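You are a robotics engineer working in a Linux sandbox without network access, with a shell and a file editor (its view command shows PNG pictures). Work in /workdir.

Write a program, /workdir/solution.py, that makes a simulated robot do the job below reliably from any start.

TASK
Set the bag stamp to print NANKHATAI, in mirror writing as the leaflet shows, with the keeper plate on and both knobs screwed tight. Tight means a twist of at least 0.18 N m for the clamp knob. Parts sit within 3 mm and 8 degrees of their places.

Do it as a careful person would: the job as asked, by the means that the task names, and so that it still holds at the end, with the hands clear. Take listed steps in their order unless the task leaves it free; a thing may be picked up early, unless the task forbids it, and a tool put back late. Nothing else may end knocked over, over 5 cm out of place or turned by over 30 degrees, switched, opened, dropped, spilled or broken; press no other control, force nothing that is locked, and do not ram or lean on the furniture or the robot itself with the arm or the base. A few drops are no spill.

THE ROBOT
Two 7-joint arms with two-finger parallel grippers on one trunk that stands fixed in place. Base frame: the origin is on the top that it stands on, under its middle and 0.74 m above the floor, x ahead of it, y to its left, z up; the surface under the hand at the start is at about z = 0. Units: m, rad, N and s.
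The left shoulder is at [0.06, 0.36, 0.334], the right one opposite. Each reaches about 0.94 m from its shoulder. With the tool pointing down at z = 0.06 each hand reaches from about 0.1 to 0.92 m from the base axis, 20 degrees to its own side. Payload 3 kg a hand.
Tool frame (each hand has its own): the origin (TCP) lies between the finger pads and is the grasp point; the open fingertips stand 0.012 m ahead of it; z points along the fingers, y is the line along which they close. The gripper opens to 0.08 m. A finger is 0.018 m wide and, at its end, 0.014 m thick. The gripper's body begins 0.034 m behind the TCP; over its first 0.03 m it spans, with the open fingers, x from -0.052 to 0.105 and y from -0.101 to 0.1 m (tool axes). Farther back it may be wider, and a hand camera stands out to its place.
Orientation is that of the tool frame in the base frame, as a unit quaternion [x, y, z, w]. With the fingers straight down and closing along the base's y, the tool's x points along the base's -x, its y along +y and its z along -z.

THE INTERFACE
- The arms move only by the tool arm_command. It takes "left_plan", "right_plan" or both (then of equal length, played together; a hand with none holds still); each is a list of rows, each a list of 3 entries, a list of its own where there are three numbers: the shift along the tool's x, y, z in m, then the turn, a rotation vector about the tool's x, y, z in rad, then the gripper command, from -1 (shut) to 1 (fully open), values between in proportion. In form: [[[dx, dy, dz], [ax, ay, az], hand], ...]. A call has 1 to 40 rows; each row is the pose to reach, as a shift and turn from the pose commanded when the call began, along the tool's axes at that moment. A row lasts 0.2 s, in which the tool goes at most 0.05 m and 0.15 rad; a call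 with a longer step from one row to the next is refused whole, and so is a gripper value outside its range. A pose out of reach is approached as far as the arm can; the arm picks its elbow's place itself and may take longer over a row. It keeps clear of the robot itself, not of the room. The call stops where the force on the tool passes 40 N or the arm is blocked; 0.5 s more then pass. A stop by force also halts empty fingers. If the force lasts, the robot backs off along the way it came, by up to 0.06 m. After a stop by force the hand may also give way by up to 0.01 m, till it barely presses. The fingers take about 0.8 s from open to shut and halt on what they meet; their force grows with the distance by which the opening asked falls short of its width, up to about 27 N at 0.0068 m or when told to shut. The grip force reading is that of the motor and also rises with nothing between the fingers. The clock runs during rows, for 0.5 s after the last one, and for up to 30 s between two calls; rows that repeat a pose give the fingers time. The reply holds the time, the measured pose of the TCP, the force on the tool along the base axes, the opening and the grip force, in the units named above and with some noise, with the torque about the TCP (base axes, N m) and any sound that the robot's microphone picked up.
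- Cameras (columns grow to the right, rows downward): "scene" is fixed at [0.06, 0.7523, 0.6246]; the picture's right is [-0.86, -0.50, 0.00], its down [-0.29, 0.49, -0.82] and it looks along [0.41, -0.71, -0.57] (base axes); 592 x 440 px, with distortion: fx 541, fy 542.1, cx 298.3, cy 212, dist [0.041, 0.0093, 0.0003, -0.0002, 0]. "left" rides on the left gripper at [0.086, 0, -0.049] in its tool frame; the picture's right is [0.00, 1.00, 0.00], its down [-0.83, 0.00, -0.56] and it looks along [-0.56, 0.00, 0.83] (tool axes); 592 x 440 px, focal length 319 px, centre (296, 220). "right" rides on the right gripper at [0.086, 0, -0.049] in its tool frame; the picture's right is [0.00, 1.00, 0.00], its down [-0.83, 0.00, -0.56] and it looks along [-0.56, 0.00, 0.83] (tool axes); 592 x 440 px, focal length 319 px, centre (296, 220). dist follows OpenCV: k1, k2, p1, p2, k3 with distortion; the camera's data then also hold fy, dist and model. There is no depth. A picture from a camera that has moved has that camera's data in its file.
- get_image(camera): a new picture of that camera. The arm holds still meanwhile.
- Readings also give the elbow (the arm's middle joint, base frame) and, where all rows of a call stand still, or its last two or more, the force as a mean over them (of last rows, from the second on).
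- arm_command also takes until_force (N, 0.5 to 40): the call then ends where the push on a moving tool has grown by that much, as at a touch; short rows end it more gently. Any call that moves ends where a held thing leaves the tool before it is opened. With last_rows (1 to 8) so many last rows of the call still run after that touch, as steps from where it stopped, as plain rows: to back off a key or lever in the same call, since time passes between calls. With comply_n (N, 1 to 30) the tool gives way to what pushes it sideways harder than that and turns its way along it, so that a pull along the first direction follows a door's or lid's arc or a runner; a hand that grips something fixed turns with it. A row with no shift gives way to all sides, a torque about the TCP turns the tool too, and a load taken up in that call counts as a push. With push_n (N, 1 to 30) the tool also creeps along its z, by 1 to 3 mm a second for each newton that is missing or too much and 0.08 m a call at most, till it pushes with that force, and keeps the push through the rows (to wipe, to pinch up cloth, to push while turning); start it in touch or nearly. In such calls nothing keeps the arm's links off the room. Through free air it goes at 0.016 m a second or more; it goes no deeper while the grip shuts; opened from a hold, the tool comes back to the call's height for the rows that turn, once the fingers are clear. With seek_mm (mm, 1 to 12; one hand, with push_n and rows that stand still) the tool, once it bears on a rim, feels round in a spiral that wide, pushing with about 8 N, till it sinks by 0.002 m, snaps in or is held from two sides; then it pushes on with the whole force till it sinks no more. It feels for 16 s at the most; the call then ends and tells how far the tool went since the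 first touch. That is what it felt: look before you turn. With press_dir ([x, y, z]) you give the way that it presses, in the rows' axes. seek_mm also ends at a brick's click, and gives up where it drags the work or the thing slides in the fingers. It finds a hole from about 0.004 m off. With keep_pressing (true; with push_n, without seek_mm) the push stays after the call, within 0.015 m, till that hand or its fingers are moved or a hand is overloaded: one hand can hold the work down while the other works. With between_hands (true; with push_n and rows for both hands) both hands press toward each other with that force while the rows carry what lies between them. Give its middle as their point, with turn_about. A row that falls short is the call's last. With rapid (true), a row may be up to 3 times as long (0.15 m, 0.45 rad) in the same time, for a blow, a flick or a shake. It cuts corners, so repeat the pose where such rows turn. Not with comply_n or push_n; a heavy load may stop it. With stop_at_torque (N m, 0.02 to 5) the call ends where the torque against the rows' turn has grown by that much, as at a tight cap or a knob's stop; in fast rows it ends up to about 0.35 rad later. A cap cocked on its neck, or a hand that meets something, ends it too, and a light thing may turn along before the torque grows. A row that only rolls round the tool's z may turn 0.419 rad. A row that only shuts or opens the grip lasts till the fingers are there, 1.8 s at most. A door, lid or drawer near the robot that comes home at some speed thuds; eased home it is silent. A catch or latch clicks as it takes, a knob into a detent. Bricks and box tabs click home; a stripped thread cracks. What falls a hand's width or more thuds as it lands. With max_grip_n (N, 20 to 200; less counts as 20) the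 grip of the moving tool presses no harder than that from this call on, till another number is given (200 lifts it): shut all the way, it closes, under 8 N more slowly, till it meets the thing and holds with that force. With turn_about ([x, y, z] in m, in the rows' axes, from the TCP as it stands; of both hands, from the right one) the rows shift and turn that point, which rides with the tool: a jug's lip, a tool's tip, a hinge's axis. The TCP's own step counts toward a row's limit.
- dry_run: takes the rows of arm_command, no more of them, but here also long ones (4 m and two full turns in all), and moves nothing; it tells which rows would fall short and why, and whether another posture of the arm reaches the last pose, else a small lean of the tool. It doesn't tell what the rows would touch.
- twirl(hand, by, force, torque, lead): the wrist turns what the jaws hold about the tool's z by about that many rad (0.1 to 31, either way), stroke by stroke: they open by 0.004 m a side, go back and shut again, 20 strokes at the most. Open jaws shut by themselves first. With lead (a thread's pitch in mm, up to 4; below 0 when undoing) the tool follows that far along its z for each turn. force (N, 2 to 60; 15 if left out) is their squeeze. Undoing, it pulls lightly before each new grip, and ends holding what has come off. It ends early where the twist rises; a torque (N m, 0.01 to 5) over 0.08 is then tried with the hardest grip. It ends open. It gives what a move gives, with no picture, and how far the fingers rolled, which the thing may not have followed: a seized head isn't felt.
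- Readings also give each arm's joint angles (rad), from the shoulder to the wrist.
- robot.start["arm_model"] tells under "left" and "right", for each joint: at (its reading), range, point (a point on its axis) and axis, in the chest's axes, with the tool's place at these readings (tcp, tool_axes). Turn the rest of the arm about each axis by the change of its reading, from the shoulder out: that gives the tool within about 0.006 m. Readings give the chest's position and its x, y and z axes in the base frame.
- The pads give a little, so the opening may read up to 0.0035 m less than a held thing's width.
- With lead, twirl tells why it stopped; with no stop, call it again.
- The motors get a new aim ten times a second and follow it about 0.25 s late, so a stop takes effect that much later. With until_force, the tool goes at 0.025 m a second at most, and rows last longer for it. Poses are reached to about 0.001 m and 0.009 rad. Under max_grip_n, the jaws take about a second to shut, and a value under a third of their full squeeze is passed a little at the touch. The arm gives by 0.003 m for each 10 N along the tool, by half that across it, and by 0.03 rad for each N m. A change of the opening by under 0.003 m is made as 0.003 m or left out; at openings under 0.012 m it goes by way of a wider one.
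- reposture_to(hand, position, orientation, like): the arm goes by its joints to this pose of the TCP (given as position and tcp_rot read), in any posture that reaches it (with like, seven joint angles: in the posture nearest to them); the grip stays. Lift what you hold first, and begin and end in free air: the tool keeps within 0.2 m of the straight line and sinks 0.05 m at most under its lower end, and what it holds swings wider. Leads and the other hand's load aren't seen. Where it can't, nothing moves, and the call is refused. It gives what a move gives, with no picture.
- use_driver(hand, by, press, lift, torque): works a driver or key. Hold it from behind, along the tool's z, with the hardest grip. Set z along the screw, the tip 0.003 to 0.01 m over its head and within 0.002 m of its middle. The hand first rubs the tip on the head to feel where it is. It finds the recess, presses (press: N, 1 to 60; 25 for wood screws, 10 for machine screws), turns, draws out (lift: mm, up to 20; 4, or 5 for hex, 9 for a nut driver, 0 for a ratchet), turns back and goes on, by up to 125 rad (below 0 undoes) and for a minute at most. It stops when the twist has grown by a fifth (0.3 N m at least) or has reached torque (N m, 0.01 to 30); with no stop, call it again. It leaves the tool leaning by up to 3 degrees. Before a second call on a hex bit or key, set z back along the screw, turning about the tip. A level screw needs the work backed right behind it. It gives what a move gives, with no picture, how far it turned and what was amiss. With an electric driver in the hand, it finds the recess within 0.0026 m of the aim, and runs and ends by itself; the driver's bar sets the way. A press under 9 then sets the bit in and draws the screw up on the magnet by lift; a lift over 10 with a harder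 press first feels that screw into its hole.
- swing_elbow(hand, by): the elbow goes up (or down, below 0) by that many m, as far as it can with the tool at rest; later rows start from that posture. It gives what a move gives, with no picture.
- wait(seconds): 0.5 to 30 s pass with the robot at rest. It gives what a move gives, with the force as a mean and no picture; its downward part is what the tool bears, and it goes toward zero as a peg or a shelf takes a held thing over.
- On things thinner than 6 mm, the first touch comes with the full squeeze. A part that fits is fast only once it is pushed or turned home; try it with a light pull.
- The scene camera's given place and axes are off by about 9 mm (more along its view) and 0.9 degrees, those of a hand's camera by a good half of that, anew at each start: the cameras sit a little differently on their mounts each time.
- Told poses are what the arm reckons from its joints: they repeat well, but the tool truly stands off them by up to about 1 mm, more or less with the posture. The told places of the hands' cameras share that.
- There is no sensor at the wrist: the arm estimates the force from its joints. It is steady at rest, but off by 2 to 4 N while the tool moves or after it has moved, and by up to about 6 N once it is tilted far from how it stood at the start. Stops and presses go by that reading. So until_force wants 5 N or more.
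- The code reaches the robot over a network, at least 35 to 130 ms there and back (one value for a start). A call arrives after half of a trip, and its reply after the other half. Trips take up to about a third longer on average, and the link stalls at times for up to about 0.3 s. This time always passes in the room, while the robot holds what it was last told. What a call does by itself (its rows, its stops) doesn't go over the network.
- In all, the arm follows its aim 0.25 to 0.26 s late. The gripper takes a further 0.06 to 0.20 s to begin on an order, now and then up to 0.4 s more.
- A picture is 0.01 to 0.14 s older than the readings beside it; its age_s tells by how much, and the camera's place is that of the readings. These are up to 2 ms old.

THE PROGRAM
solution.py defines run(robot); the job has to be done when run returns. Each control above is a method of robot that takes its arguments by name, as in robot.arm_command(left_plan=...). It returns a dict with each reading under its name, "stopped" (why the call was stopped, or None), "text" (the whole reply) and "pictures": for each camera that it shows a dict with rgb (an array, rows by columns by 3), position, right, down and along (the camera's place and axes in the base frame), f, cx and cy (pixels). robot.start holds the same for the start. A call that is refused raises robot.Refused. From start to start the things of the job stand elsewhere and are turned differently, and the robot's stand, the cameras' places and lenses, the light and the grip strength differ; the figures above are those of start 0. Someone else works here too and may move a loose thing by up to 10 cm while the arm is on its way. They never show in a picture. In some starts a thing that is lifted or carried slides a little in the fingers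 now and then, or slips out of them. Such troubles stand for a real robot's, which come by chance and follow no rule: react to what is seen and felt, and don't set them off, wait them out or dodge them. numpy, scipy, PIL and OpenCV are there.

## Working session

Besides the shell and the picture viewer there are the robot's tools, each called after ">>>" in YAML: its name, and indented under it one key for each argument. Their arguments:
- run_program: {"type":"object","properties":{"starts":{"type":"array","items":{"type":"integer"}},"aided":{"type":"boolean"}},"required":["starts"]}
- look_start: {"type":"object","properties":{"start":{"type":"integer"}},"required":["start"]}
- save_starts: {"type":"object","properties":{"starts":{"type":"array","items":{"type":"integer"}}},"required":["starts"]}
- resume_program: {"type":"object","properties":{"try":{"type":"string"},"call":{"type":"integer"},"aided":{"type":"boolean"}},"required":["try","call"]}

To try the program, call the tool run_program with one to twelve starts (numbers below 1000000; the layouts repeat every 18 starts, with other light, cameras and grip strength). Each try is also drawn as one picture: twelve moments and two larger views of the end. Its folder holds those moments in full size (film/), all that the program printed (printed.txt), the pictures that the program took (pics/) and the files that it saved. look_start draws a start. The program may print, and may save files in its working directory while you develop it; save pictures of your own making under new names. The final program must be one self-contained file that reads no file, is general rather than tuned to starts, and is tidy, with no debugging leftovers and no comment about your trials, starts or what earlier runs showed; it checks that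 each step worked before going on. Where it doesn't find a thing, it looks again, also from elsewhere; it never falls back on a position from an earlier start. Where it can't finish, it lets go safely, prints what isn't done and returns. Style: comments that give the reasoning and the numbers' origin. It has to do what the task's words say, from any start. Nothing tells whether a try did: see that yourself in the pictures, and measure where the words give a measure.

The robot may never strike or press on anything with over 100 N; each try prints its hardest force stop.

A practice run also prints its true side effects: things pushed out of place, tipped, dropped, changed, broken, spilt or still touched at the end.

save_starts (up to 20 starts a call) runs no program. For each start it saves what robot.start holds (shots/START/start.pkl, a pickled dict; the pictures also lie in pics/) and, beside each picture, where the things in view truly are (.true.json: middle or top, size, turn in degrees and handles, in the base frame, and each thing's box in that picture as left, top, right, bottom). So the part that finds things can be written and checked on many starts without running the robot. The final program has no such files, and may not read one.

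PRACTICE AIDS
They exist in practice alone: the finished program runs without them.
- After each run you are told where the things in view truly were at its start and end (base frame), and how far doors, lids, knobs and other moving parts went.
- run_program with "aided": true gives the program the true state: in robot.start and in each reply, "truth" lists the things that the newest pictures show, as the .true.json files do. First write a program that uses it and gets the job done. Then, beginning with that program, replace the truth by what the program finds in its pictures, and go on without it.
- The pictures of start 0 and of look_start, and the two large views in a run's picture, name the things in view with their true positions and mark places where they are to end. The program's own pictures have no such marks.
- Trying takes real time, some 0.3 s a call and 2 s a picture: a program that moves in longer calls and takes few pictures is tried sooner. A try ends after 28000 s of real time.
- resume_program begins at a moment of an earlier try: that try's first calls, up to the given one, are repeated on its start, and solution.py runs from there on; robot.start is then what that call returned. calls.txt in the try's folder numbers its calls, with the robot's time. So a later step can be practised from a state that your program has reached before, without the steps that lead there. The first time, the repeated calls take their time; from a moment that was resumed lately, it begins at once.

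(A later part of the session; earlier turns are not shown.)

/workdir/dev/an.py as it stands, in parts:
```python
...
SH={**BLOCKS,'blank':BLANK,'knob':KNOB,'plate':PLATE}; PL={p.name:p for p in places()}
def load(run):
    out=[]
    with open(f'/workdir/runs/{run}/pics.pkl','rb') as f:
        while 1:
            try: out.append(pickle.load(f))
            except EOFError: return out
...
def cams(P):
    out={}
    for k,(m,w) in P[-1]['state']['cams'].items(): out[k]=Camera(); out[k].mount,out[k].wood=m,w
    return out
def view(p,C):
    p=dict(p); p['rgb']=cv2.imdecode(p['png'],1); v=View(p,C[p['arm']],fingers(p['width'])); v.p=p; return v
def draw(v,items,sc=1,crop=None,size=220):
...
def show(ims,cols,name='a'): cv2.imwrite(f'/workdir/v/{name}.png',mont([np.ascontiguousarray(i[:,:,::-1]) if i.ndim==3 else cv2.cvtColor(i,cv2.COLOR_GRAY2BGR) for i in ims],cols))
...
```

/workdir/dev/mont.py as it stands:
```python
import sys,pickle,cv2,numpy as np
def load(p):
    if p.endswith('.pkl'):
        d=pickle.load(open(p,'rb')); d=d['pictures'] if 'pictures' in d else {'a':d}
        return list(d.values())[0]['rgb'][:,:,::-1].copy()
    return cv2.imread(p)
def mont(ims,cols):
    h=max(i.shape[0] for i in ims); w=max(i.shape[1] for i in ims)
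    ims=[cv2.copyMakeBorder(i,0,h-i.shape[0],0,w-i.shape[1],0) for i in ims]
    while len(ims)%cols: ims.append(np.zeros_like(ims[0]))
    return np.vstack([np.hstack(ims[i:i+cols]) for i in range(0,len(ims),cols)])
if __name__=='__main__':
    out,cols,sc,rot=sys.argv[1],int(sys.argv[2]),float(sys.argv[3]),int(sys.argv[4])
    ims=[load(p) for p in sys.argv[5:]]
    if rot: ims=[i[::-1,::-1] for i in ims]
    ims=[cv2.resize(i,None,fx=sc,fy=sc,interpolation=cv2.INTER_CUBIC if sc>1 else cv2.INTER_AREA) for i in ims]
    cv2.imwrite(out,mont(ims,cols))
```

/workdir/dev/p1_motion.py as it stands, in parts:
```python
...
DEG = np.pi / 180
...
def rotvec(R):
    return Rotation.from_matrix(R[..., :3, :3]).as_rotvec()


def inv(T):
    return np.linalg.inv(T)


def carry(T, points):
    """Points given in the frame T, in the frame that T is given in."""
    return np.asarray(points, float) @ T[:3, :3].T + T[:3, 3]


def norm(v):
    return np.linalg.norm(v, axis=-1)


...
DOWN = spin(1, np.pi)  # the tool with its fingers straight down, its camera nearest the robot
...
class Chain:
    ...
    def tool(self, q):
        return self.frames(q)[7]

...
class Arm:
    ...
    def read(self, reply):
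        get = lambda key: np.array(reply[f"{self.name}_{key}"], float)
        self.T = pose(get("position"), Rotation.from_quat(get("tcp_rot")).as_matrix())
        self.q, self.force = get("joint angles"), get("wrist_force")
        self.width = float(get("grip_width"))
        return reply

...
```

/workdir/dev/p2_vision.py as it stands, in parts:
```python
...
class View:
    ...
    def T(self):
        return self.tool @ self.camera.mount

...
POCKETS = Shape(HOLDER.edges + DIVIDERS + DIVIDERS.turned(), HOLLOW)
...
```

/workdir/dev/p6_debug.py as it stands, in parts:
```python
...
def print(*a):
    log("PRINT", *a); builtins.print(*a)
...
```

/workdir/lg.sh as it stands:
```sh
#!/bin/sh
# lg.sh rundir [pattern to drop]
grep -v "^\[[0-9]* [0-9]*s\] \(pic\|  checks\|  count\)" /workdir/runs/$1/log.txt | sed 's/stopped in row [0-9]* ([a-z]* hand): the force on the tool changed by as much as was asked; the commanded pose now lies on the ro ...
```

```bash
cd /workdir; ./lg.sh 011_start2 | grep -v " new \|doubt" | cut -c1-170 | sed -n 1,110p
```

```text
[43 56s] calibrated right 6 1.0 [ 0.77  0.33 20.16] [-0.09  0.65  0.13] [299.13   6.51] -18.480391521790562
[66 89s] calibrated left 6 0.9421965317919075 [-0.55 -0.81 -7.52] [ 0.18 -0.05 -0.21] [299.62   5.94] -18.509955510136827
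[94 154s] take block N [0.37 0.46 0.02] left c2.0 w19/29 tilt -0 roll -0 at [ 0.  0. 26.] low 22.0
[102 169s] lower None above 0.1 [-0.5 -0.5  0. ]
[111 179s] held block N 0.88 49 [-0.53 -0.23  0.17] [ 0.07  0.27 -0.03]
[111 179s] holder 0.84 168 [ 0.19 -0.54 -0.22] -0.003243676669390691
[114 185s] lower None above 1.2 [-0.5  0.6  3.6]
[118 188s] letter 1 (N) is on
[118 188s] take block A [0.38 0.25 0.01] left c2.2 w19/29 tilt 0 roll 0 at [-4.  0. 26.] low 14.0
[127 200s] lower None above -0.0 [-1.  -1.4  0.9]
[133 206s] held block A 0.98 43 [-0.3  -0.28 -0.26] [ 0.09 -0.57 -0.05]
[133 206s] holder 0.85 183 [-0.06 -0.06 -0.14] -0.02405789372589824
[136 211s] lower TOUCH above 1.7 [-1.6  0.1  1.8]
[140 215s] letter 2 (A) is on
[140 215s] take block N [0.35 0.29 0.02] left c2.4 w19/29 tilt 0 roll -0 at [-4.  0. 26.] low 22.0
[149 226s] lower None above -0.0 [-0.7 -0.3  0.1]
[155 234s] held block N 0.9 47 [ 0.55 -0.21 -0.42] [0.11 1.08 0.03]
[155 234s] holder 0.82 176 [-0.2   0.44 -0.05] -0.04716582127569779
[158 239s] lower TOUCH above 1.6 [-0.1 -0.7  1.2]
[162 243s] letter 3 (N) is on
[162 243s] take block K [0.28 0.43 0.02] left c2.1 w19/29 tilt -0 roll -0 at [-4.  0. 26.] low 22.0
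[172 256s] lower None above -0.4 [-1.1 -0.6  0.7]
[175 261s] REFUSED reposture_to it found no way there; nothing moved
[181 268s] held block K 0.98 44 [ 0.07 -0.27  0.8 ] [ 0.24 -0.03 -0.04]
[181 268s] holder 0.86 184 [0.   0.12 0.07] 0.0029204118065636994
[184 274s] lower TOUCH above 1.2 [-0.9 -0.8  0.7]
[188 278s] letter 4 (K) is on
[188 278s] take block H [0.34 0.33 0.02] left c2.3 w19/29 tilt -3 roll -0 at [ 4. -0. 26.] low 21.5
[196 290s] lower None above 0.1 [-0.3 -0.8  0.2]
[199 294s] REFUSED reposture_to it found no way there; nothing moved
[205 300s] held block H 1.0 53 [-0.09 -0.28  0.13] [ 0.22  0.14 -0.06]
[205 300s] holder 0.87 173 [ 0.   -0.24  0.01] 0.0012437595579873051
[208 306s] lower TOUCH above 1.5 [-0.6 -0.5  1.7]
[212 309s] letter 5 (H) is on
[212 309s] take block A [0.33 0.36 0.02] left c2.4 w19/29 tilt 3 roll 0 at [-4.  0. 26.] low 21.5
[221 322s] lower None above 0.1 [-1.3  0.4 -0.6]
[224 326s] REFUSED reposture_to it found no way there; nothing moved
[225 328s] REFUSED reposture_to it found no way there; nothing moved
[232 336s] held block A 0.95 42 [-0.11 -0.25  0.35] [ 0.09  0.14 -0.03]
[232 336s] holder 0.85 149 [ 0.28  0.18 -0.  ] 0.011348104257830612
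[235 342s] lower TOUCH above 1.1 [-0.2 -0.5  2.1]
[239 346s] letter 6 (A) is on
[239 346s] take block T [0.42 0.46 0.02] left c1.8 w19/29 tilt -0 roll 0 at [-4.  0. 26.] low 22.0
[248 358s] lower None above 0.1 [-1.   0.6 -0.3]
[256 369s] held block T 0.73 48 [-0.26 -0.28 -0.02] [ 0.13  0.62 -0.14]
[256 369s] holder 0.83 120 [-1.13  0.77  0.03] -0.032763649403604427
[259 373s] lower TOUCH above 13.0 [-0.2  0.2  2.1]
[259 373s] PRINT letter 7 (T) did not go in
[264 377s] held block T 0.76 50 [-0.36 -0.06  0.33] [ 0.03  0.23 -0.04]
[264 377s] holder 0.93 137 [-0.9  -0.13  0.03] -0.0022797173343902994
[267 381s] lower TOUCH above 12.8 [-1.   0.4  0.7]
[267 381s] PRINT letter 7 (T) did not go in
[272 384s] held block T 0.78 51 [-0.11 -0.01  0.26] [ 0.    0.44 -0.06]
[272 384s] holder 0.9 130 [ 0.09  0.14 -0.11] -0.015110890315517522
[275 389s] lower TOUCH above 12.3 [-0.6  0.3  0.7]
[275 389s] PRINT letter 7 (T) did not go in
[280 392s] held block T 0.77 49 [ 0.02 -0.    0.2 ] [ 0.09  0.48 -0.06]
[280 392s] holder 0.93 137 [-0.14 -0.05  0.02] -0.009145323770549238
[283 397s] lower TOUCH above 12.2 [-0.3 -0.4  1.3]
[283 397s] PRINT letter 7 (T) did not go in
[288 400s] held block T 0.97 60 [-1.93  0.02  1.49] [-0.04 -3.3  -0.02]
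[288 400s] holder 0.86 122 [1.15 0.08 0.08] 0.008000879599004244
[291 406s] lower TOUCH above 1.1 [-0.9 -0.2  2.5]
[295 409s] letter 7 (T) is on
[295 409s] take block [0.19 0.45 0.01] left c11.2 w24/34 tilt -3 roll -0 at [-10.   0.  10.] low 4.5
[306 426s] lower None above 0.4 [-1.3  0.1 -0.1]
[310 430s] held block 0.95 54 [ 0.58 -0.17 -0.52] [0.13 1.02 0.09]
[310 430s] put down block [0.24 0.53 0.02] tilt -4.018070106343464
[312 438s] REFUSED reposture_to it found no way there; nothing moved
[317 442s] held block 0.88 50 [ 0.87 -0.17  1.01] [ 0.11  3.2  -0.19]
[319 444s] held block 0.88 50 [ 0.28 -0.04 -0.19] [ 0.07  0.1  -0.05]
[319 444s] put down block [0.24 0.53 0.02] tilt -7.319889920194422
[323 448s] held block 0.83 49 [-0.1  -0.01  0.05] [ 0.07 -0.04  0.  ]
[325 453s] lower TOUCH above 2.4 [-0.4 -0.8  1.1]
[329 457s] take block [0.25 0.53 0.01] left c4.7 w19/29 tilt -30 roll -0 at [-10.   0.  26.] low 2.1
[338 472s] lower None above 0.3 [-1.1 -0.1 -0.4]
[342 476s] held block 0.53 9 [-0.03 -0.01 -0.04] [ 0.   -0.01  0.  ]
[342 476s] put down block [0.54 0.54 0.03] tilt 57.99999999999998
[349 487s] held block 1.0 14 [-3.89 -0.    2.94] [ 0.02 -0.49 -0.02]
[351 492s] lower None above -0.3 [-0.6 -3.  -1.1]
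[355 496s] take block A [0.55 0.53 0.01] left c1.8 w19/29 tilt 0 roll -0 at [-4.  0. 26.] low 14.0
[366 510s] lower None above 0.4 [-2.3 -1.1  1.6]
[376 522s] held block A 1.0 44 [ 0.56 -0.32  0.31] [ 0.15  0.75 -0.05]
[376 522s] holder 0.9 141 [ 0.69 -0.98 -0.05] 0.03888306924901033
[379 528s] lower TOUCH above 1.5 [-0.8 -1.5  0.3]
[383 532s] letter 8 (A) is on
[383 532s] take block I [0.42 0.35 0.02] left c1.9 w19/29 tilt -0 roll 0 at [-4.  0. 26.] low 22.0
[393 546s] lower None above 0.7 [-0.4 -0.7  0.8]
[401 556s] held block I 0.98 59 [-2.66 -0.29  4.95] [ 0.14 -3.04 -0.12]
[401 556s] holder 0.98 116 [-0.63  0.9   0.02] -0.051943827980011
[404 562s] lower TOUCH above 1.5 [-1.3 -0.6  1.1]
[408 565s] letter 9 (I) is on
[419 581s] take plate [ 0.35 -0.16  0.02] right c1.5 w42/52 tilt 0 roll -0 at [14. -0.  7.] low 14.3
[427 590s] lower None above 0.1 [-0.6 -0.3  0.8]
[434 598s] held plate 0.5 61 [ 0.02  0.27 -1.32] [-0.1  -0.24 -0.3 ]
[434 598s] PRINT the keeper plate won't go in with this grasp
[437 600s] held plate 0.5 61 [-0.    0.26 -1.32] [-0.11 -0.22 -0.29]
[437 600s] PRINT there is no place to set the plate down
[440 602s] held plate 0.5 61 [ 0.01  0.32 -1.33] [-0.19 -0.24 -0.34]
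[440 602s] PRINT there is no place to set the plate down
[443 605s] held plate 0.5 61 [ 0.02  0.29 -1.35] [-0.16 -0.25 -0.31]
[443 605s] PRINT there is no place to set the plate down
[446 607s] held plate 0.5 61 [ 0.03  0.28 -1.39] [-0.17 -0.24 -0.32]
[446 607s] PRINT there is no place to set the plate down
[449 609s] held plate 0.5 61 [ 0.01  0.28 -1.32] [-0.15 -0.2  -0.32]
[449 609s] PRINT there is no place to set the plate down
[452 612s] held plate 0.5 61 [ 0.02  0.31 -1.3 ] [-0.16 -0.19 -0.34]
[452 612s] PRINT there is no place to set the plate down
[455 614s] held plate 0.49 60 [ 0.02  0.23 -1.23] [-0.09 -0.1  -0.28]
[455 614s] PRINT there is no place to set the plate down
```

```bash
cd /workdir; export OMP_NUM_THREADS=1; grep -n " pic .* insert" runs/011_start2/log.txt | awk '{print $4}' | tr '\n' ' '; python3 dev/an.py 011_start2 '[46,50,64]' 2 1.5 after
```

```text
26 29 32 35 38 41 44 45 46 47 48 61 64 69 
```

```bash
cd /workdir; export OMP_NUM_THREADS=1; python3 dev/an.py 011_start2 '[44,48,69,68]' 2 1.5 after
```

```text
(no output)
```

View /workdir/v/a.png

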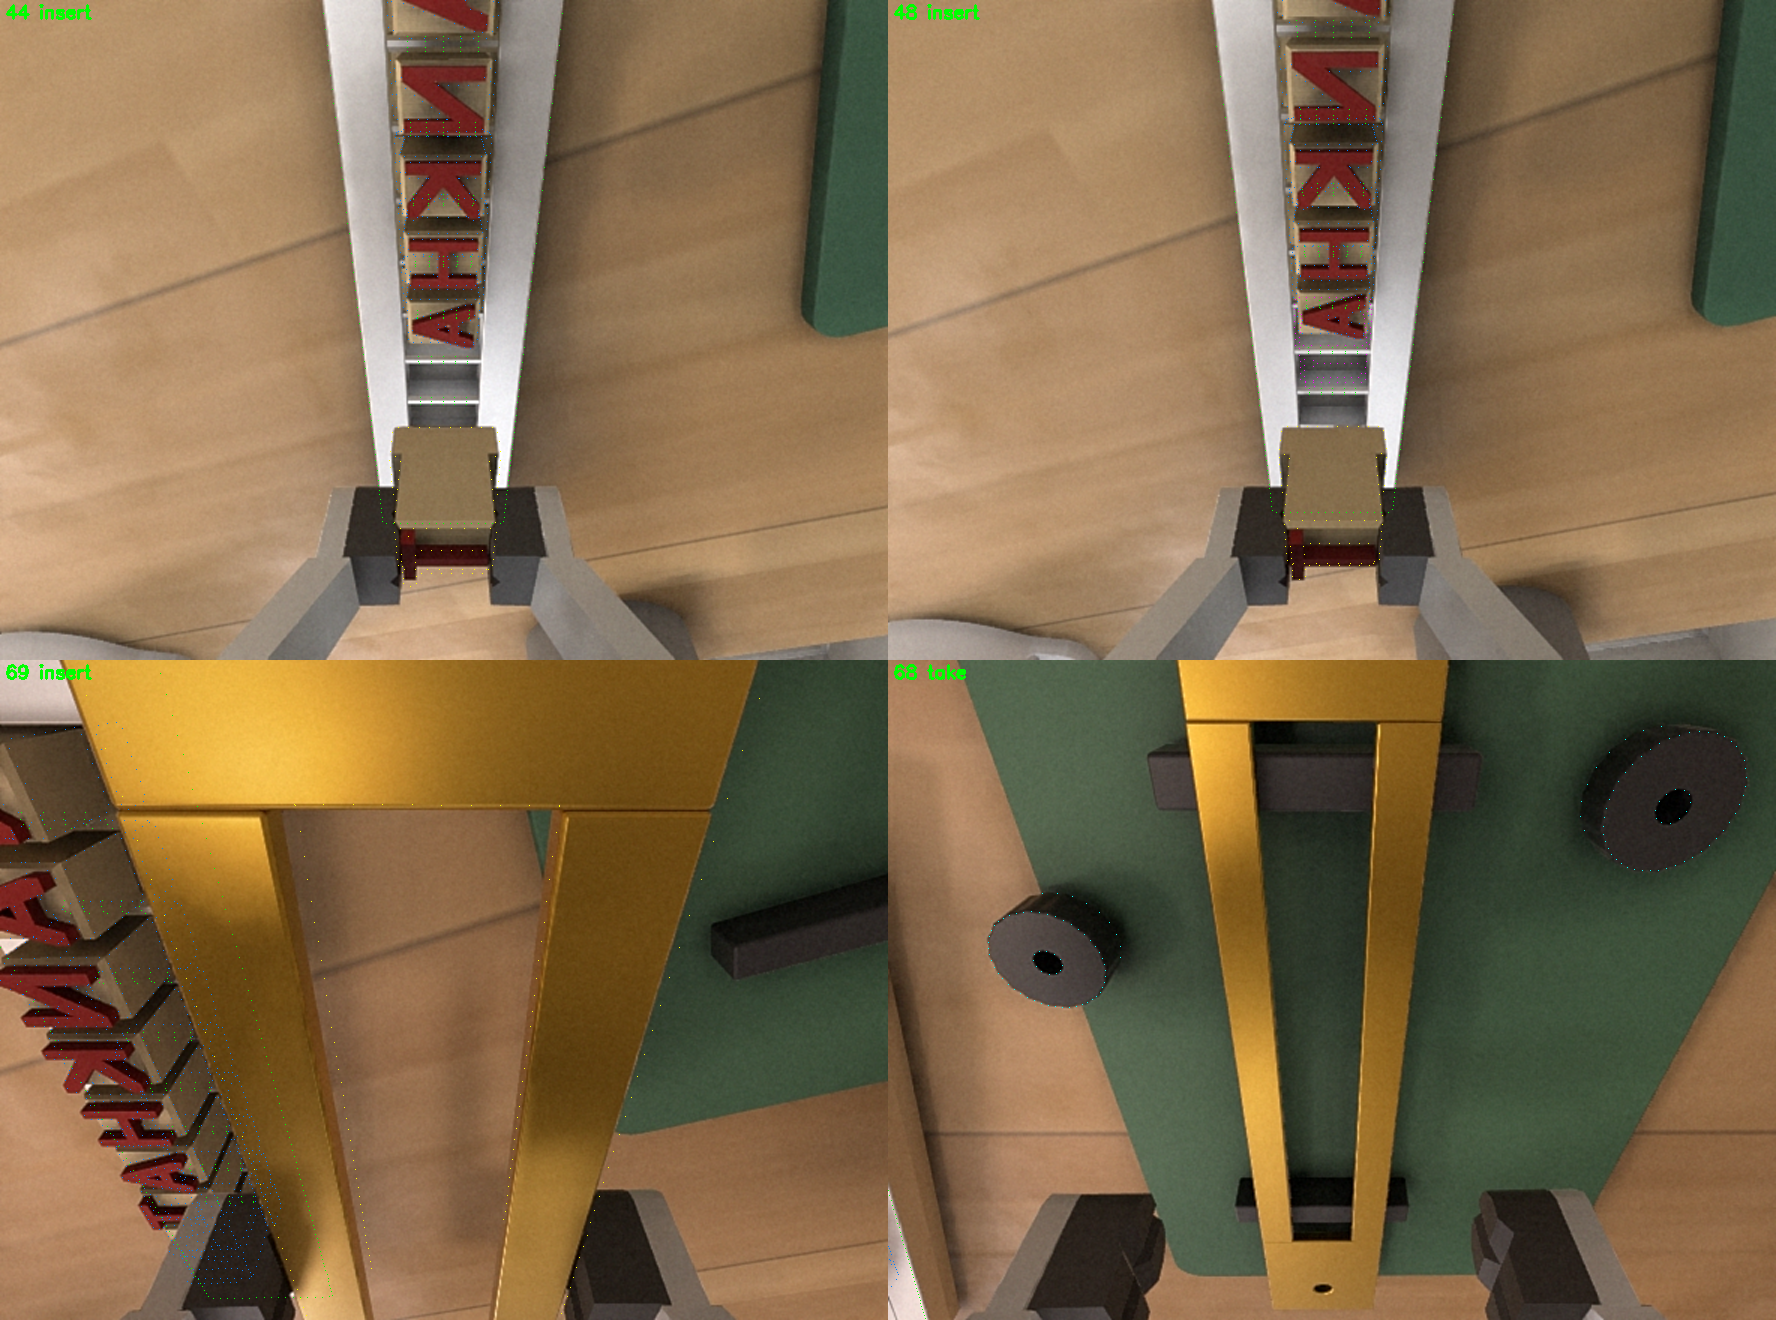

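```bash
cd /workdir; export OMP_NUM_THREADS=1; cat > dev/t32.py <<'E'
exec(open('/workdir/dev/an.py').read().split("if __name__")[0])
P=load('011_start2'); C=cams(P)
for i in (68,69,70): 
    v=view(P[i],C); print(i,P[i]['label'],v.tool[:3,3]*1e3,rotvec(v.tool@inv(DOWN))/DEG,P[i].get('age_s'),P[i]['state']['held'] is not None and P[i]['state']['held'][:3,3]*1e3, (inv(P[i]['state']['large']['holder'])@v.tool)[:3,3]*1e3)
    print([ (t['name'],t['centre'],t['yaw'],t['tilt']) for t in P[i]['truth'] if 'plate' in t['name'] or 'holder' in t['name'] and 'tilt' in t])
print([(i,p['label']) for i,p in enumerate(P)][62:72])
E
python3 dev/t32.py;  python3 dev/an.py 011_start2 '[69,70]' 2 1.5
```

```text
68 take [ 368.66 -165.12   81.39] [   0.11    0.14 -179.74] 0.043 [ 1.34 -0.29 30.95] [ 120.72 -140.67   81.71]
[('stamp holder', [0.3, 0.006, 0.017], -19.0, 0), ('keeper plate', [0.355, -0.165, 0.022], 0.0, 0)]
69 insert [289.87 -64.14  80.12] [  0.14   0.2  161.23] 0.026 [-14.  -0.   7.] [ 13.8  -70.16  80.43]
[('stamp holder', [0.3, 0.006, 0.017], -19.0, 0), ('keeper plate', [0.277, -0.06, 0.076], -19.0, 0)]
70 put_down [289.98 -64.13  80.1 ] [  0.13   0.19 161.23] 0.034 [-14.  -0.   7.] [ 13.9  -70.12  80.42]
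[('stamp holder', [0.3, 0.006, 0.017], -19.0, 0), ('keeper plate', [0.277, -0.06, 0.076], -19.0, 0)]
[(62, 'release'), (63, 'take'), (64, 'insert'), (65, 'release'), (66, 'look'), (67, 'look'), (68, 'take'), (69, 'insert'), (70, 'put_down'), (71, 'put_down')]
```

View /workdir/v/a.png

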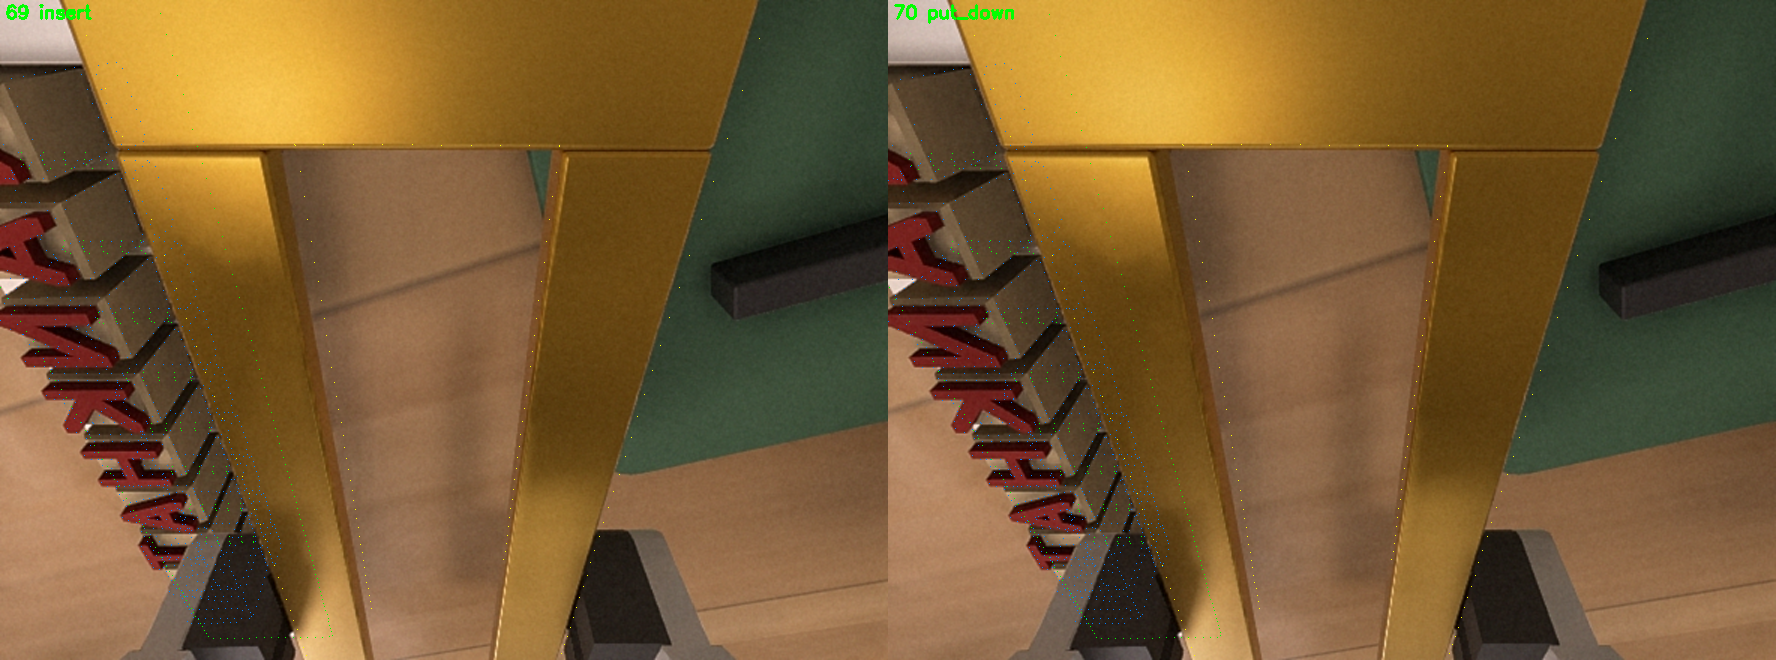

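```bash
cd /workdir; export OMP_NUM_THREADS=1; cat > dev/t33.py <<'E'
exec(open('/workdir/dev/an.py').read().split("if __name__")[0])
for run in sys.argv[1:]:
    P=load(run); C=cams(P); print(run)
    for i,p in enumerate(P[:-1]):
        st=p['state']
        if p['label']!='insert' or st['carried'][0] in('plate','knob'): continue
        v=view(p,C); nx=P[i+1]['state']; held=nx['held']; T=v.tool@held; H=nx['large']['holder']
        c=carry(T,[0,0,.0155]); tr=min([t for t in p['truth'] if 'block' in t['name']],key=lambda t:norm(c-t['centre']))
        th=[t for t in p['truth'] if 'holder' in t['name']]
        R=v.tool[:3,:3]*[1,1,-1]
        eh=((H[:3,3]-th[0]['centre'])@R*1e3)[:2] if th else None
        print(i,p['arm'][0],st['carried'][0],'blk err(tool)',((c-tr['centre'])@R*1e3).round(1),'tilt fit %.1f true %s'%(np.arccos(T[2,2])/DEG,tr['tilt']),'holder err',eh,'next',P[i+1]['label'])
E
python3 dev/t33.py 011_start2 011_start0 011_start7
```

```text
011_start2
26 l N blk err(tool) [-0.6 -0.5 -0.3] tilt fit 0.3 true 0 holder err [ 0.18 -0.65] next release
29 l A blk err(tool) [ 0.6 -0.5 -0.6] tilt fit 0.8 true 0 holder err [ 0.28 -0.76] next release
32 l N blk err(tool) [ 0.4  0.3 -0.8] tilt fit 0.9 true 0 holder err [ 0.45 -0.34] next release
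35 l K blk err(tool) [ 0.2  0.7 -0.6] tilt fit 0.6 true 0 holder err [ 0.49 -0.15] next release
38 l H blk err(tool) [0.8 0.3 0.3] tilt fit 0.4 true 0 holder err [ 1.43 -0.42] next release
41 l A blk err(tool) [-0.7 -0.2 -0.3] tilt fit 0.2 true 0 holder err [-0.72 -0.23] next release
44 l T blk err(tool) [ 1.  -1.   1.6] tilt fit 0.6 true 2 holder err [-1.26 -0.52] next insert
45 l T blk err(tool) [0.4 0.1 1.2] tilt fit 0.2 true 2 holder err [-1.95 -0.43] next insert
46 l T blk err(tool) [ 0.4 -0.2  0.5] tilt fit 0.6 true 2 holder err [-1.86 -0.56] next insert
47 l T blk err(tool) [ 0.6 -0.1  0.4] tilt fit 0.4 true 3 holder err [-1.78 -0.55] next insert
48 l T blk err(tool) [-0.4 -0.3 -0.4] tilt fit 2.9 true 3 holder err [-0.63 -0.63] next release
61 l A blk err(tool) [0.6 0.1 0.4] tilt fit 0.6 true 0 holder err [ 0.4  -0.44] next release
64 l I blk err(tool) [ 0.3 -0.1 -0.1] tilt fit 3.1 true 2 holder err [-0.97 -0.54] next release
011_start0
28 l N blk err(tool) [0.7 0.2 0.8] tilt fit 1.0 true 0 holder err [-0.09  0.59] next release
35 l A blk err(tool) [0.5 0.1 0.2] tilt fit 0.9 true 0 holder err [ 0.37 -0.39] next release
54 l N blk err(tool) [0.7 0.4 0.2] tilt fit 0.3 true 0 holder err [ 0.4  -0.22] next release
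57 l K blk err(tool) [ 0.4 -0.2  0.3] tilt fit 0.3 true 0 holder err [-0.68 -0.11] next release
60 l H blk err(tool) [-0.1  0.7 -0.8] tilt fit 1.0 true 0 holder err [-0.11 -0.17] next release
63 l A blk err(tool) [ 0.2  0.2 -0.3] tilt fit 0.9 true 0 holder err [0.16 0.58] next release
66 l T blk err(tool) [0.4 0.1 0.1] tilt fit 1.8 true 0 holder err [-0.79  0.27] next insert
67 l T blk err(tool) [ 0.1  0.6 -0.2] tilt fit 0.5 true 2 holder err [-0.06  0.18] next insert
68 l T blk err(tool) [0.3 0.4 0.5] tilt fit 0.3 true 1 holder err [-0.25  0.14] next insert
69 l T blk err(tool) [ 0.1 -0.  -0.2] tilt fit 0.5 true 2 holder err [-0.57 -0.16] next insert
70 l T blk err(tool) [0.6 0.7 0.1] tilt fit 0.2 true 1 holder err [-0.32  0.14] next put_down
75 l T blk err(tool) [ 0.8  0.3 -0. ] tilt fit 0.8 true 0 holder err [ 0.18 -0.27] next release
78 l A blk err(tool) [-0.3 -0.2 -0.6] tilt fit 3.9 true 3 holder err [-0.62 -0.24] next release
81 l I blk err(tool) [1.2 0.5 0.2] tilt fit 1.4 true 0 holder err [2.02 0.74] next insert
82 l I blk err(tool) [1.7 0.3 0.4] tilt fit 4.6 true 2 holder err [2.47 0.91] next insert
83 l I blk err(tool) [1.4 0.6 0.2] tilt fit 0.5 true 6 holder err [3.84 0.64] next insert
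84 l I blk err(tool) [ 1.5  0.6 -0.5] tilt fit 3.1 true 7 holder err [4.07 0.72] next insert
85 l I blk err(tool) [1.6 0.4 0.6] tilt fit 3.0 true 5 holder err [3.14 0.63] next put_down
90 l I blk err(tool) [2.1 0.1 1. ] tilt fit 4.1 true 0 holder err [ 0.32 -0.4 ] next insert
91 l I blk err(tool) [ 2.4 -0.1  1. ] tilt fit 0.6 true 4 holder err [ 1.75 -0.19] next insert
92 l I blk err(tool) [2.  0.3 0.7] tilt fit 0.1 true 5 holder err [1.99 0.83] next insert
93 l I blk err(tool) [ 1.8 -0.5  0.7] tilt fit 0.2 true 5 holder err [1.57 0.49] next insert
94 l I blk err(tool) [ 1.8 -0.4  0.6] tilt fit 0.2 true 5 holder err [1.46 0.49] next put_down
99 l I blk err(tool) [ 1.3 -0.1  0.6] tilt fit 0.2 true 0 holder err [0.25 0.65] next release
011_start7
32 r N blk err(tool) [ 0.7  0.4 -0.1] tilt fit 1.0 true 0 holder err [ 1.39 -0.18] next release
35 r A blk err(tool) [-0.5  0.4  0.5] tilt fit 0.5 true 0 holder err [-1.16 -0.38] next release
46 l N blk err(tool) [ 0.2 -0.5 -0.3] tilt fit 0.8 true 0 holder err [-1.04 -0.37] next release
49 l K blk err(tool) [-0.   0.1 -0.9] tilt fit 1.3 true 0 holder err [-0.17  0.11] next release
52 l H blk err(tool) [-0.5 -0.2 -0.6] tilt fit 1.1 true 0 holder err [-0.42  0.07] next insert
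53 l H blk err(tool) [-0.3 -0.2 -0.9] tilt fit 0.0 true 1 holder err [-0.09  0.17] next release
56 l A blk err(tool) [ 0.5 -0.3 -0. ] tilt fit 0.2 true 0 holder err [0.12 0.13] next insert
57 l A blk err(tool) [ 0.3 -0.1 -0.4] tilt fit 0.4 true 0 holder err [-0.    0.23] next insert
58 l A blk err(tool) [ 0.8 -0.5  0.3] tilt fit 0.2 true 0 holder err [ 0.02 -0.32] next release
61 l T blk err(tool) [ 0.4  0.1 -0.2] tilt fit 0.3 true 0 holder err [-0.74  0.05] next release
64 l A blk err(tool) [-0.5  0.1 -0.6] tilt fit 0.1 true 0 holder err [-0.32  0.2 ] next insert
65 l A blk err(tool) [-0.6 -0.5 -0.5] tilt fit 0.3 true 0 holder err [ 0.23 -0.39] next release
68 l I blk err(tool) [ 0.1 -0.5 -1. ] tilt fit 0.7 true 0 holder err [-0.89 -0.03] next insert
69 l I blk err(tool) [ 0.5 -0.4  0.5] tilt fit 3.1 true 0 holder err [-0.78 -0.26] next insert
70 l I blk err(tool) [0.8 0.4 0.8] tilt fit 1.1 true 3 holder err [-0.04 -0.22] next insert
71 l I blk err(tool) [ 1.1 -0.1  1.1] tilt fit 0.2 true 4 holder err [ 0.54 -0.23] next insert
72 l I blk err(tool) [0.6 0.1 1.2] tilt fit 0.2 true 4 holder err [ 0.35 -0.08] next put_down
87 l I blk err(tool) [ 1.1 -0.3  0.8] tilt fit 4.1 true 0 holder err [-0.86 -0.08] next insert
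88 l I blk err(tool) [ 1.2 -0.2  1.1] tilt fit 0.3 true 4 holder err [ 0.48 -0.31] next insert
89 l I blk err(tool) [1.5 0.6 1.2] tilt fit 0.4 true 4 holder err [ 0.46 -0.08] next insert
90 l I blk err(tool) [ 1.6 -0.   1.1] tilt fit 0.2 true 4 holder err [ 0.62 -0.32] next insert
91 l I blk err(tool) [ 1.5 -0.1  1. ] tilt fit 0.2 true 4 holder err [ 0.57 -0.29] next put_down
96 l I blk err(tool) [ 0.3 -0.1 -0.7] tilt fit 0.4 true 0 holder err [-0.9  -0.19] next insert
97 l I blk err(tool) [-0.   0.4 -0.7] tilt fit 0.2 true 0 holder err [-1.01 -0.25] next release
```

```bash
cd /workdir; for r in 7 0 5; do echo start $r; grep -B2 "did not go in" runs/011_start$r/log.txt | grep "lower\|PRINT" | sed 's/stopped in row.*got/TOUCH/' | paste - - | awk '{printf "%s %s | %s %s %s %s || ", $1, $6, $7,$8,$9,$10; for(i=11;i<=NF;i++) if ($i=="letter") printf "L%s", $(i+1); print ""}' | cut -c1-80 | tr '\n' ';' | tr -s ' ' ; echo; done; ./lg.sh 011_start5 | grep -i "stopped" | cut -c1-250
```

```text
start 7
[276 8.3 | [-0.6 -0.8 -0.2] [276 || L5;[305 9.3 | [-0.1 -0.1 0.8] [305 || L6;[313 10.6 | [ 2. 0.4 -0.3] || L6;[367 8.5 | [ 0.1 0. -0.8] || L8;[396 9.3 | [ 0.7 -1.1 2.6] || L9;[404 12.3 | [1.4 1.5 1.2] [404 || L9;[412 12.0 | [ 0.1 -2.3 1.5] || L9;[420 11.9 | [-0.5 0.2 2.3] [420 || L9;[428 12.1 | [-2.2 -1.1 3.6] [428 || L9;[516 12.4 | [-0.6 0.1 2.1] [516 || L9;[524 12.2 | [-1.8 -1.3 0.3] [524 || L9;[532 12.5 | [-1.3 -1.1 0.9] [532 || L9;[540 12.4 | [ 0.2 -0.3 2.4] || L9;[548 12.7 | [1.2 0.7 1. ] || L9;[580 8.5 | [ 0.3 1.4 -1.4] || L9;
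start 0
[397 11.3 | [ 1.2 -0.7 -0.8] || L7;[405 11.3 | [1.3 0.5 1.8] [405 || L7;[413 11.4 | [ 0. 0.8 -0.6] || L7;[421 11.3 | [2.1 1.2 0. ] || L7;[429 8.4 | [0.7 0.7 0. ] || L7;[516 11.3 | [ 0.9 0.7 -0.1] || L9;[524 11.6 | [ 1.7 -0.7 0.2] || L9;[532 11.4 | [1.9 0. 0.1] [532 || L9;[540 10.7 | [ 1.1 -1.2 -0.5] || L9;[548 10.8 | [ 1.9 -0.7 -0.2] || L9;[580 11.9 | [ 0.9 -0.3 0. || L9;[588 11.4 | [0.8 0.3 0.7] [588 || L9;[596 10.0 | [0.4 1.3 0.1] [596 || L9;[604 11.9 | [ 2.6 -0.5 0.3] || L9;[612 12.0 | [ 1.3 -0.8 -0.4] || L9;
start 5
[189 10.0 | [-0.6 -0.3 -1.1] [189 || L3;[335 10.1 | [-0.4 -1. -0.9] [335 || L7;[343 11.3 | [ 0.9 -0.4 -0.6] || L7;[351 9.6 | [-0.4 -0.7 -0.3] [351 || L7;[359 11.1 | [ 0.6 -0.4 1.2] || L7;[367 11.6 | [ 1.5 0.2 -1. || L7;
[127 241s] STOPPED reposture_to stopped (left hand): the force on the tool passed its limit at 40 N (the readings are from after the stop); the commanded pose is now the measured one
[128 242s] STOPPED reposture_to stopped (left hand): the force on the tool passed its limit at 40 N (the readings are from after the stop); the commanded pose is now the measured one
[256 425s] STOPPED reposture_to stopped (left hand): the force on the tool passed its limit at 40 N (the readings are from after the stop); the commanded pose is now the measured one
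[257 427s] STOPPED reposture_to stopped (left hand): the force on the tool passed its limit at 40 N (the readings are from after the stop); the commanded pose is now the measured one
```

```bash
cd /workdir; export OMP_NUM_THREADS=1; cat > dev/t34.py <<'E'
exec(open('/workdir/dev/an.py').read().split("if __name__")[0])
P=load('011_start7'); C=cams(P); ims=[]
for i in (52,56,69,71,87,91):
    p=P[i]; v=view(p,C); nx=P[i+1]['state']
    ims.append(draw(v,[(SH[p['state']['carried'][0]],v.tool@nx['held'],(0,255,255)),(POCKETS,nx['large']['holder'],(0,255,0))],3,crop=carry(v.tool,[0,0,0.025]),size=200))
show(ims,3)
E
python3 dev/t34.py
```

```text
(no output)
```

View /workdir/v/a.png

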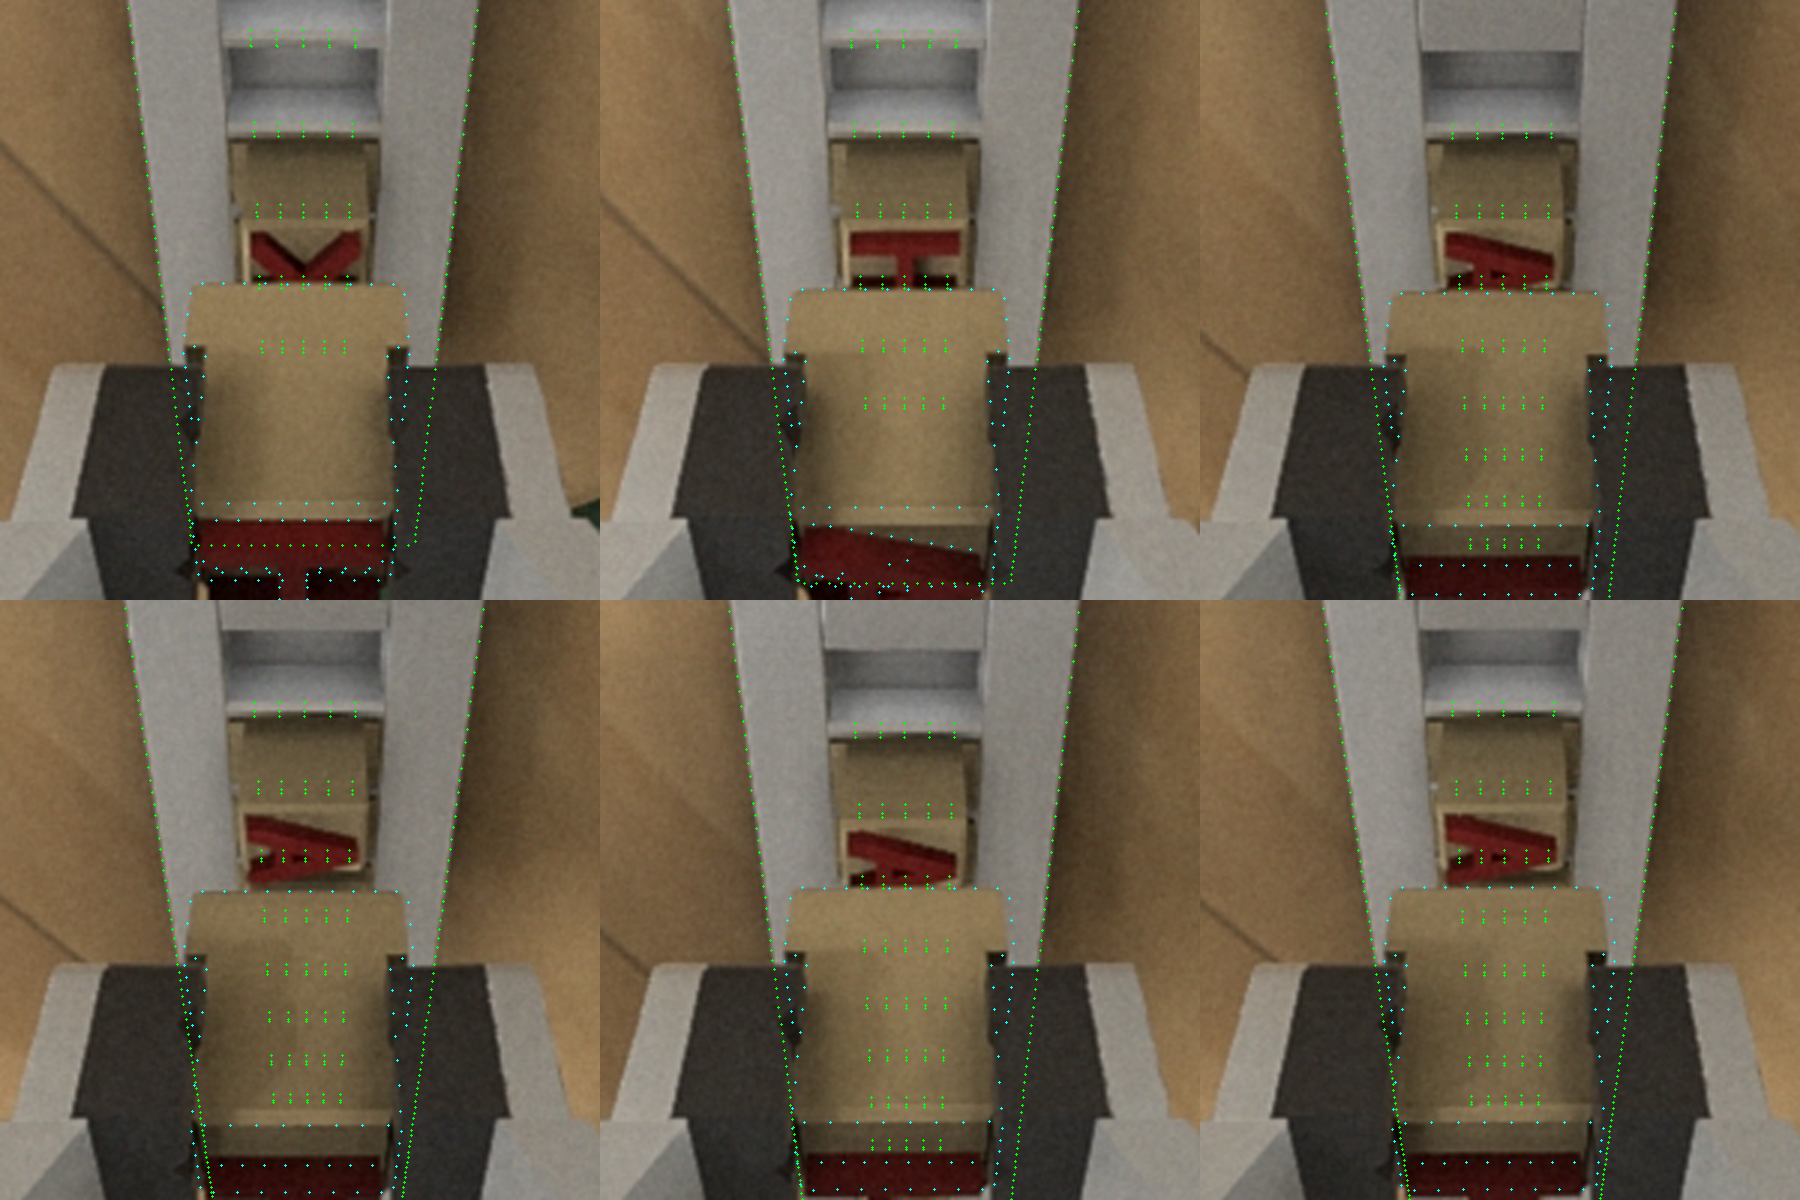

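```bash
cd /workdir; cat > solution.py <<'E'
import numpy as np
def run(robot):
    s=robot.start; p0=np.array(s['left_position'])
    o=robot.arm_command(left_plan=[[[0,0,0],[0,0,0],-1]]*3, push_n=8, seek_mm=4)
    print([l for l in o['text'].split('\n') if not l.startswith(('right','chest','left_j','left_e'))])
    print('moved',((np.array(o['left_position'])-p0)*1e3).round(1),'dt',o['time']-s['time'])
    o=robot.get_image(camera='left')
    print([(t['name'],t['centre'],t.get('tilt')) for t in o['truth'] if 'block' in t['name'] or 'holder' in t['name']])
E
grep -n "^39[4-7] " runs/011_start7/calls.txt runs/011_start0/calls.txt; grep -n "^25[89] " runs/011_start2/calls.txt
```

```text
runs/011_start7/calls.txt:394:394 589.2 s arm_command
runs/011_start7/calls.txt:395:395 590.8 s arm_command
runs/011_start7/calls.txt:396:396 592.9 s arm_command
runs/011_start7/calls.txt:397:397 594.5 s arm_command
runs/011_start0/calls.txt:394:394 592.7 s get_image
runs/011_start0/calls.txt:395:395 593.8 s arm_command
runs/011_start0/calls.txt:396:396 595.4 s arm_command
runs/011_start0/calls.txt:397:397 597.3 s arm_command
258:258 371.6 s arm_command
259:259 373.3 s arm_command
```

>>> resume_program:
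  try: "011_start2"
  call: 259
  aided: true

```text
start 2: the program ran to its end; ended at 378 s after 2 calls; force stops 0; side effects: st block6 is still touched; picture: runs/012_start2/film.png
truly, at the start (base frame, m): stamp holder middle [0.3, 0.006, 0.017], turned -19.0 degrees; letter n block middle [0.354, 0.293, 0.024], turned 94.0 degrees; letter a block middle [0.33, 0.365, 0.024], turned 121.0 degrees; letter n block middle [0.369, 0.455, 0.024], turned 36.0 degrees; letter k block middle [0.276, 0.434, 0.024], turned -107.0 degrees; letter h block middle [0.34, 0.331, 0.024], turned 115.0 degrees; letter a block middle [0.377, 0.247, 0.016], turned -23.0 degrees; letter t block middle [0.418, 0.465, 0.024], turned 130.0 degrees; letter a block middle [0.19, 0.453, 0.007], turned -13.0 degrees; letter i block middle [0.419, 0.349, 0.024], turned 111.0 degrees; keeper plate middle [0.355, -0.165, 0.022], turned 0.0 degrees; clamp knob middle [0.421, -0.232, 0.014], turned -71.0 degrees; clamp knob middle [0.387, -0.104, 0.014], turned 142.0 degrees; stamp leaflet middle [0.616, 0.079, 0.133], turned -88.0 degrees; letter l block middle [0.403, 0.416, 0.024], turned -83.0 degrees; letter board middle [0.337, 0.382, 0.004], turned -83.0 degrees
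truly, at the end (base frame, m): stamp holder middle [0.299, 0.007, 0.017], turned -19.0 degrees; letter n block middle [0.333, -0.005, 0.024], turned -19.0 degrees; letter a block middle [0.282, 0.012, 0.024], turned -19.0 degrees; letter k block middle [0.316, 0.0, 0.024], turned -19.0 degrees; letter h block middle [0.299, 0.006, 0.024], turned 161.0 degrees; letter a block middle [0.35, -0.011, 0.024], turned -19.0 degrees; letter t block middle [0.265, 0.018, 0.024], turned -19.0 degrees; letter a block middle [0.19, 0.453, 0.007], turned -13.0 degrees; letter i block middle [0.419, 0.349, 0.024], turned 111.0 degrees; clamp knob middle [0.421, -0.232, 0.014], turned -71.0 degrees; keeper board middle [0.355, -0.185, 0.01], turned -90.0 degrees; letter e block middle [0.27, 0.348, 0.024], turned -83.0 degrees; stamp leaflet middle [0.616, 0.079, 0.133], turned -88.0 degrees; letter board middle [0.337, 0.382, 0.004], turned -83.0 degrees; letter l block middle [0.403, 0.416, 0.024], turned -83.0 degrees; red towel middle [0.47, -0.434, 0.021], its own corners [[0.528, -0.528, 0.004], [0.454, -0.461, 0.001], [0.38, -0.429, 0.005], [0.515, -0.37, 0.007]], 20% lying open
['time: 377.9', 'left_position: [0.2632, 0.0192, 0.0362]', 'left_tcp_rot: [0.986, -0.164, 0.0, 0.001]', 'left_wrist_force: [-1.0, -0.3, 0.6]', 'left_mean force: [-1.09, -0.45, 5.91]', 'left_ft_torque: [-0.12, -0.1, 0.04]', 'left_grip_width: 0.0182', 'left_gripper_force: 28.8', "left joints allow a turn about the tool's z of: [2.094, -5.411]", 'the left tool went since the first touch: [0.0017, 0.0001, -0.0095]', 'stopped in row 3 (left hand): it sank and bears again, or is held from two sides; the commanded pose is now the measured one']
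moved [ 2.  -0.1 -9.4] dt 4.0
[('stamp holder', [0.299, 0.007, 0.017], 0), ('letter n block', [0.333, -0.005, 0.024], 0), ('letter a block', [0.282, 0.012, 0.024], 0), ('letter n block', [0.367, -0.017, 0.024], 0), ('letter k block', [0.316, 0.0, 0.024], 0), ('letter h block', [0.299, 0.006, 0.024], 0), ('letter a block', [0.35, -0.011, 0.024], 0), ('letter t block', [0.265, 0.018, 0.024], 1), ('letter a block', [0.19, 0.453, 0.007], 90), ('letter i block', [0.419, 0.349, 0.024], 0), ('letter e block', [0.27, 0.348, 0.024], 0)]
```

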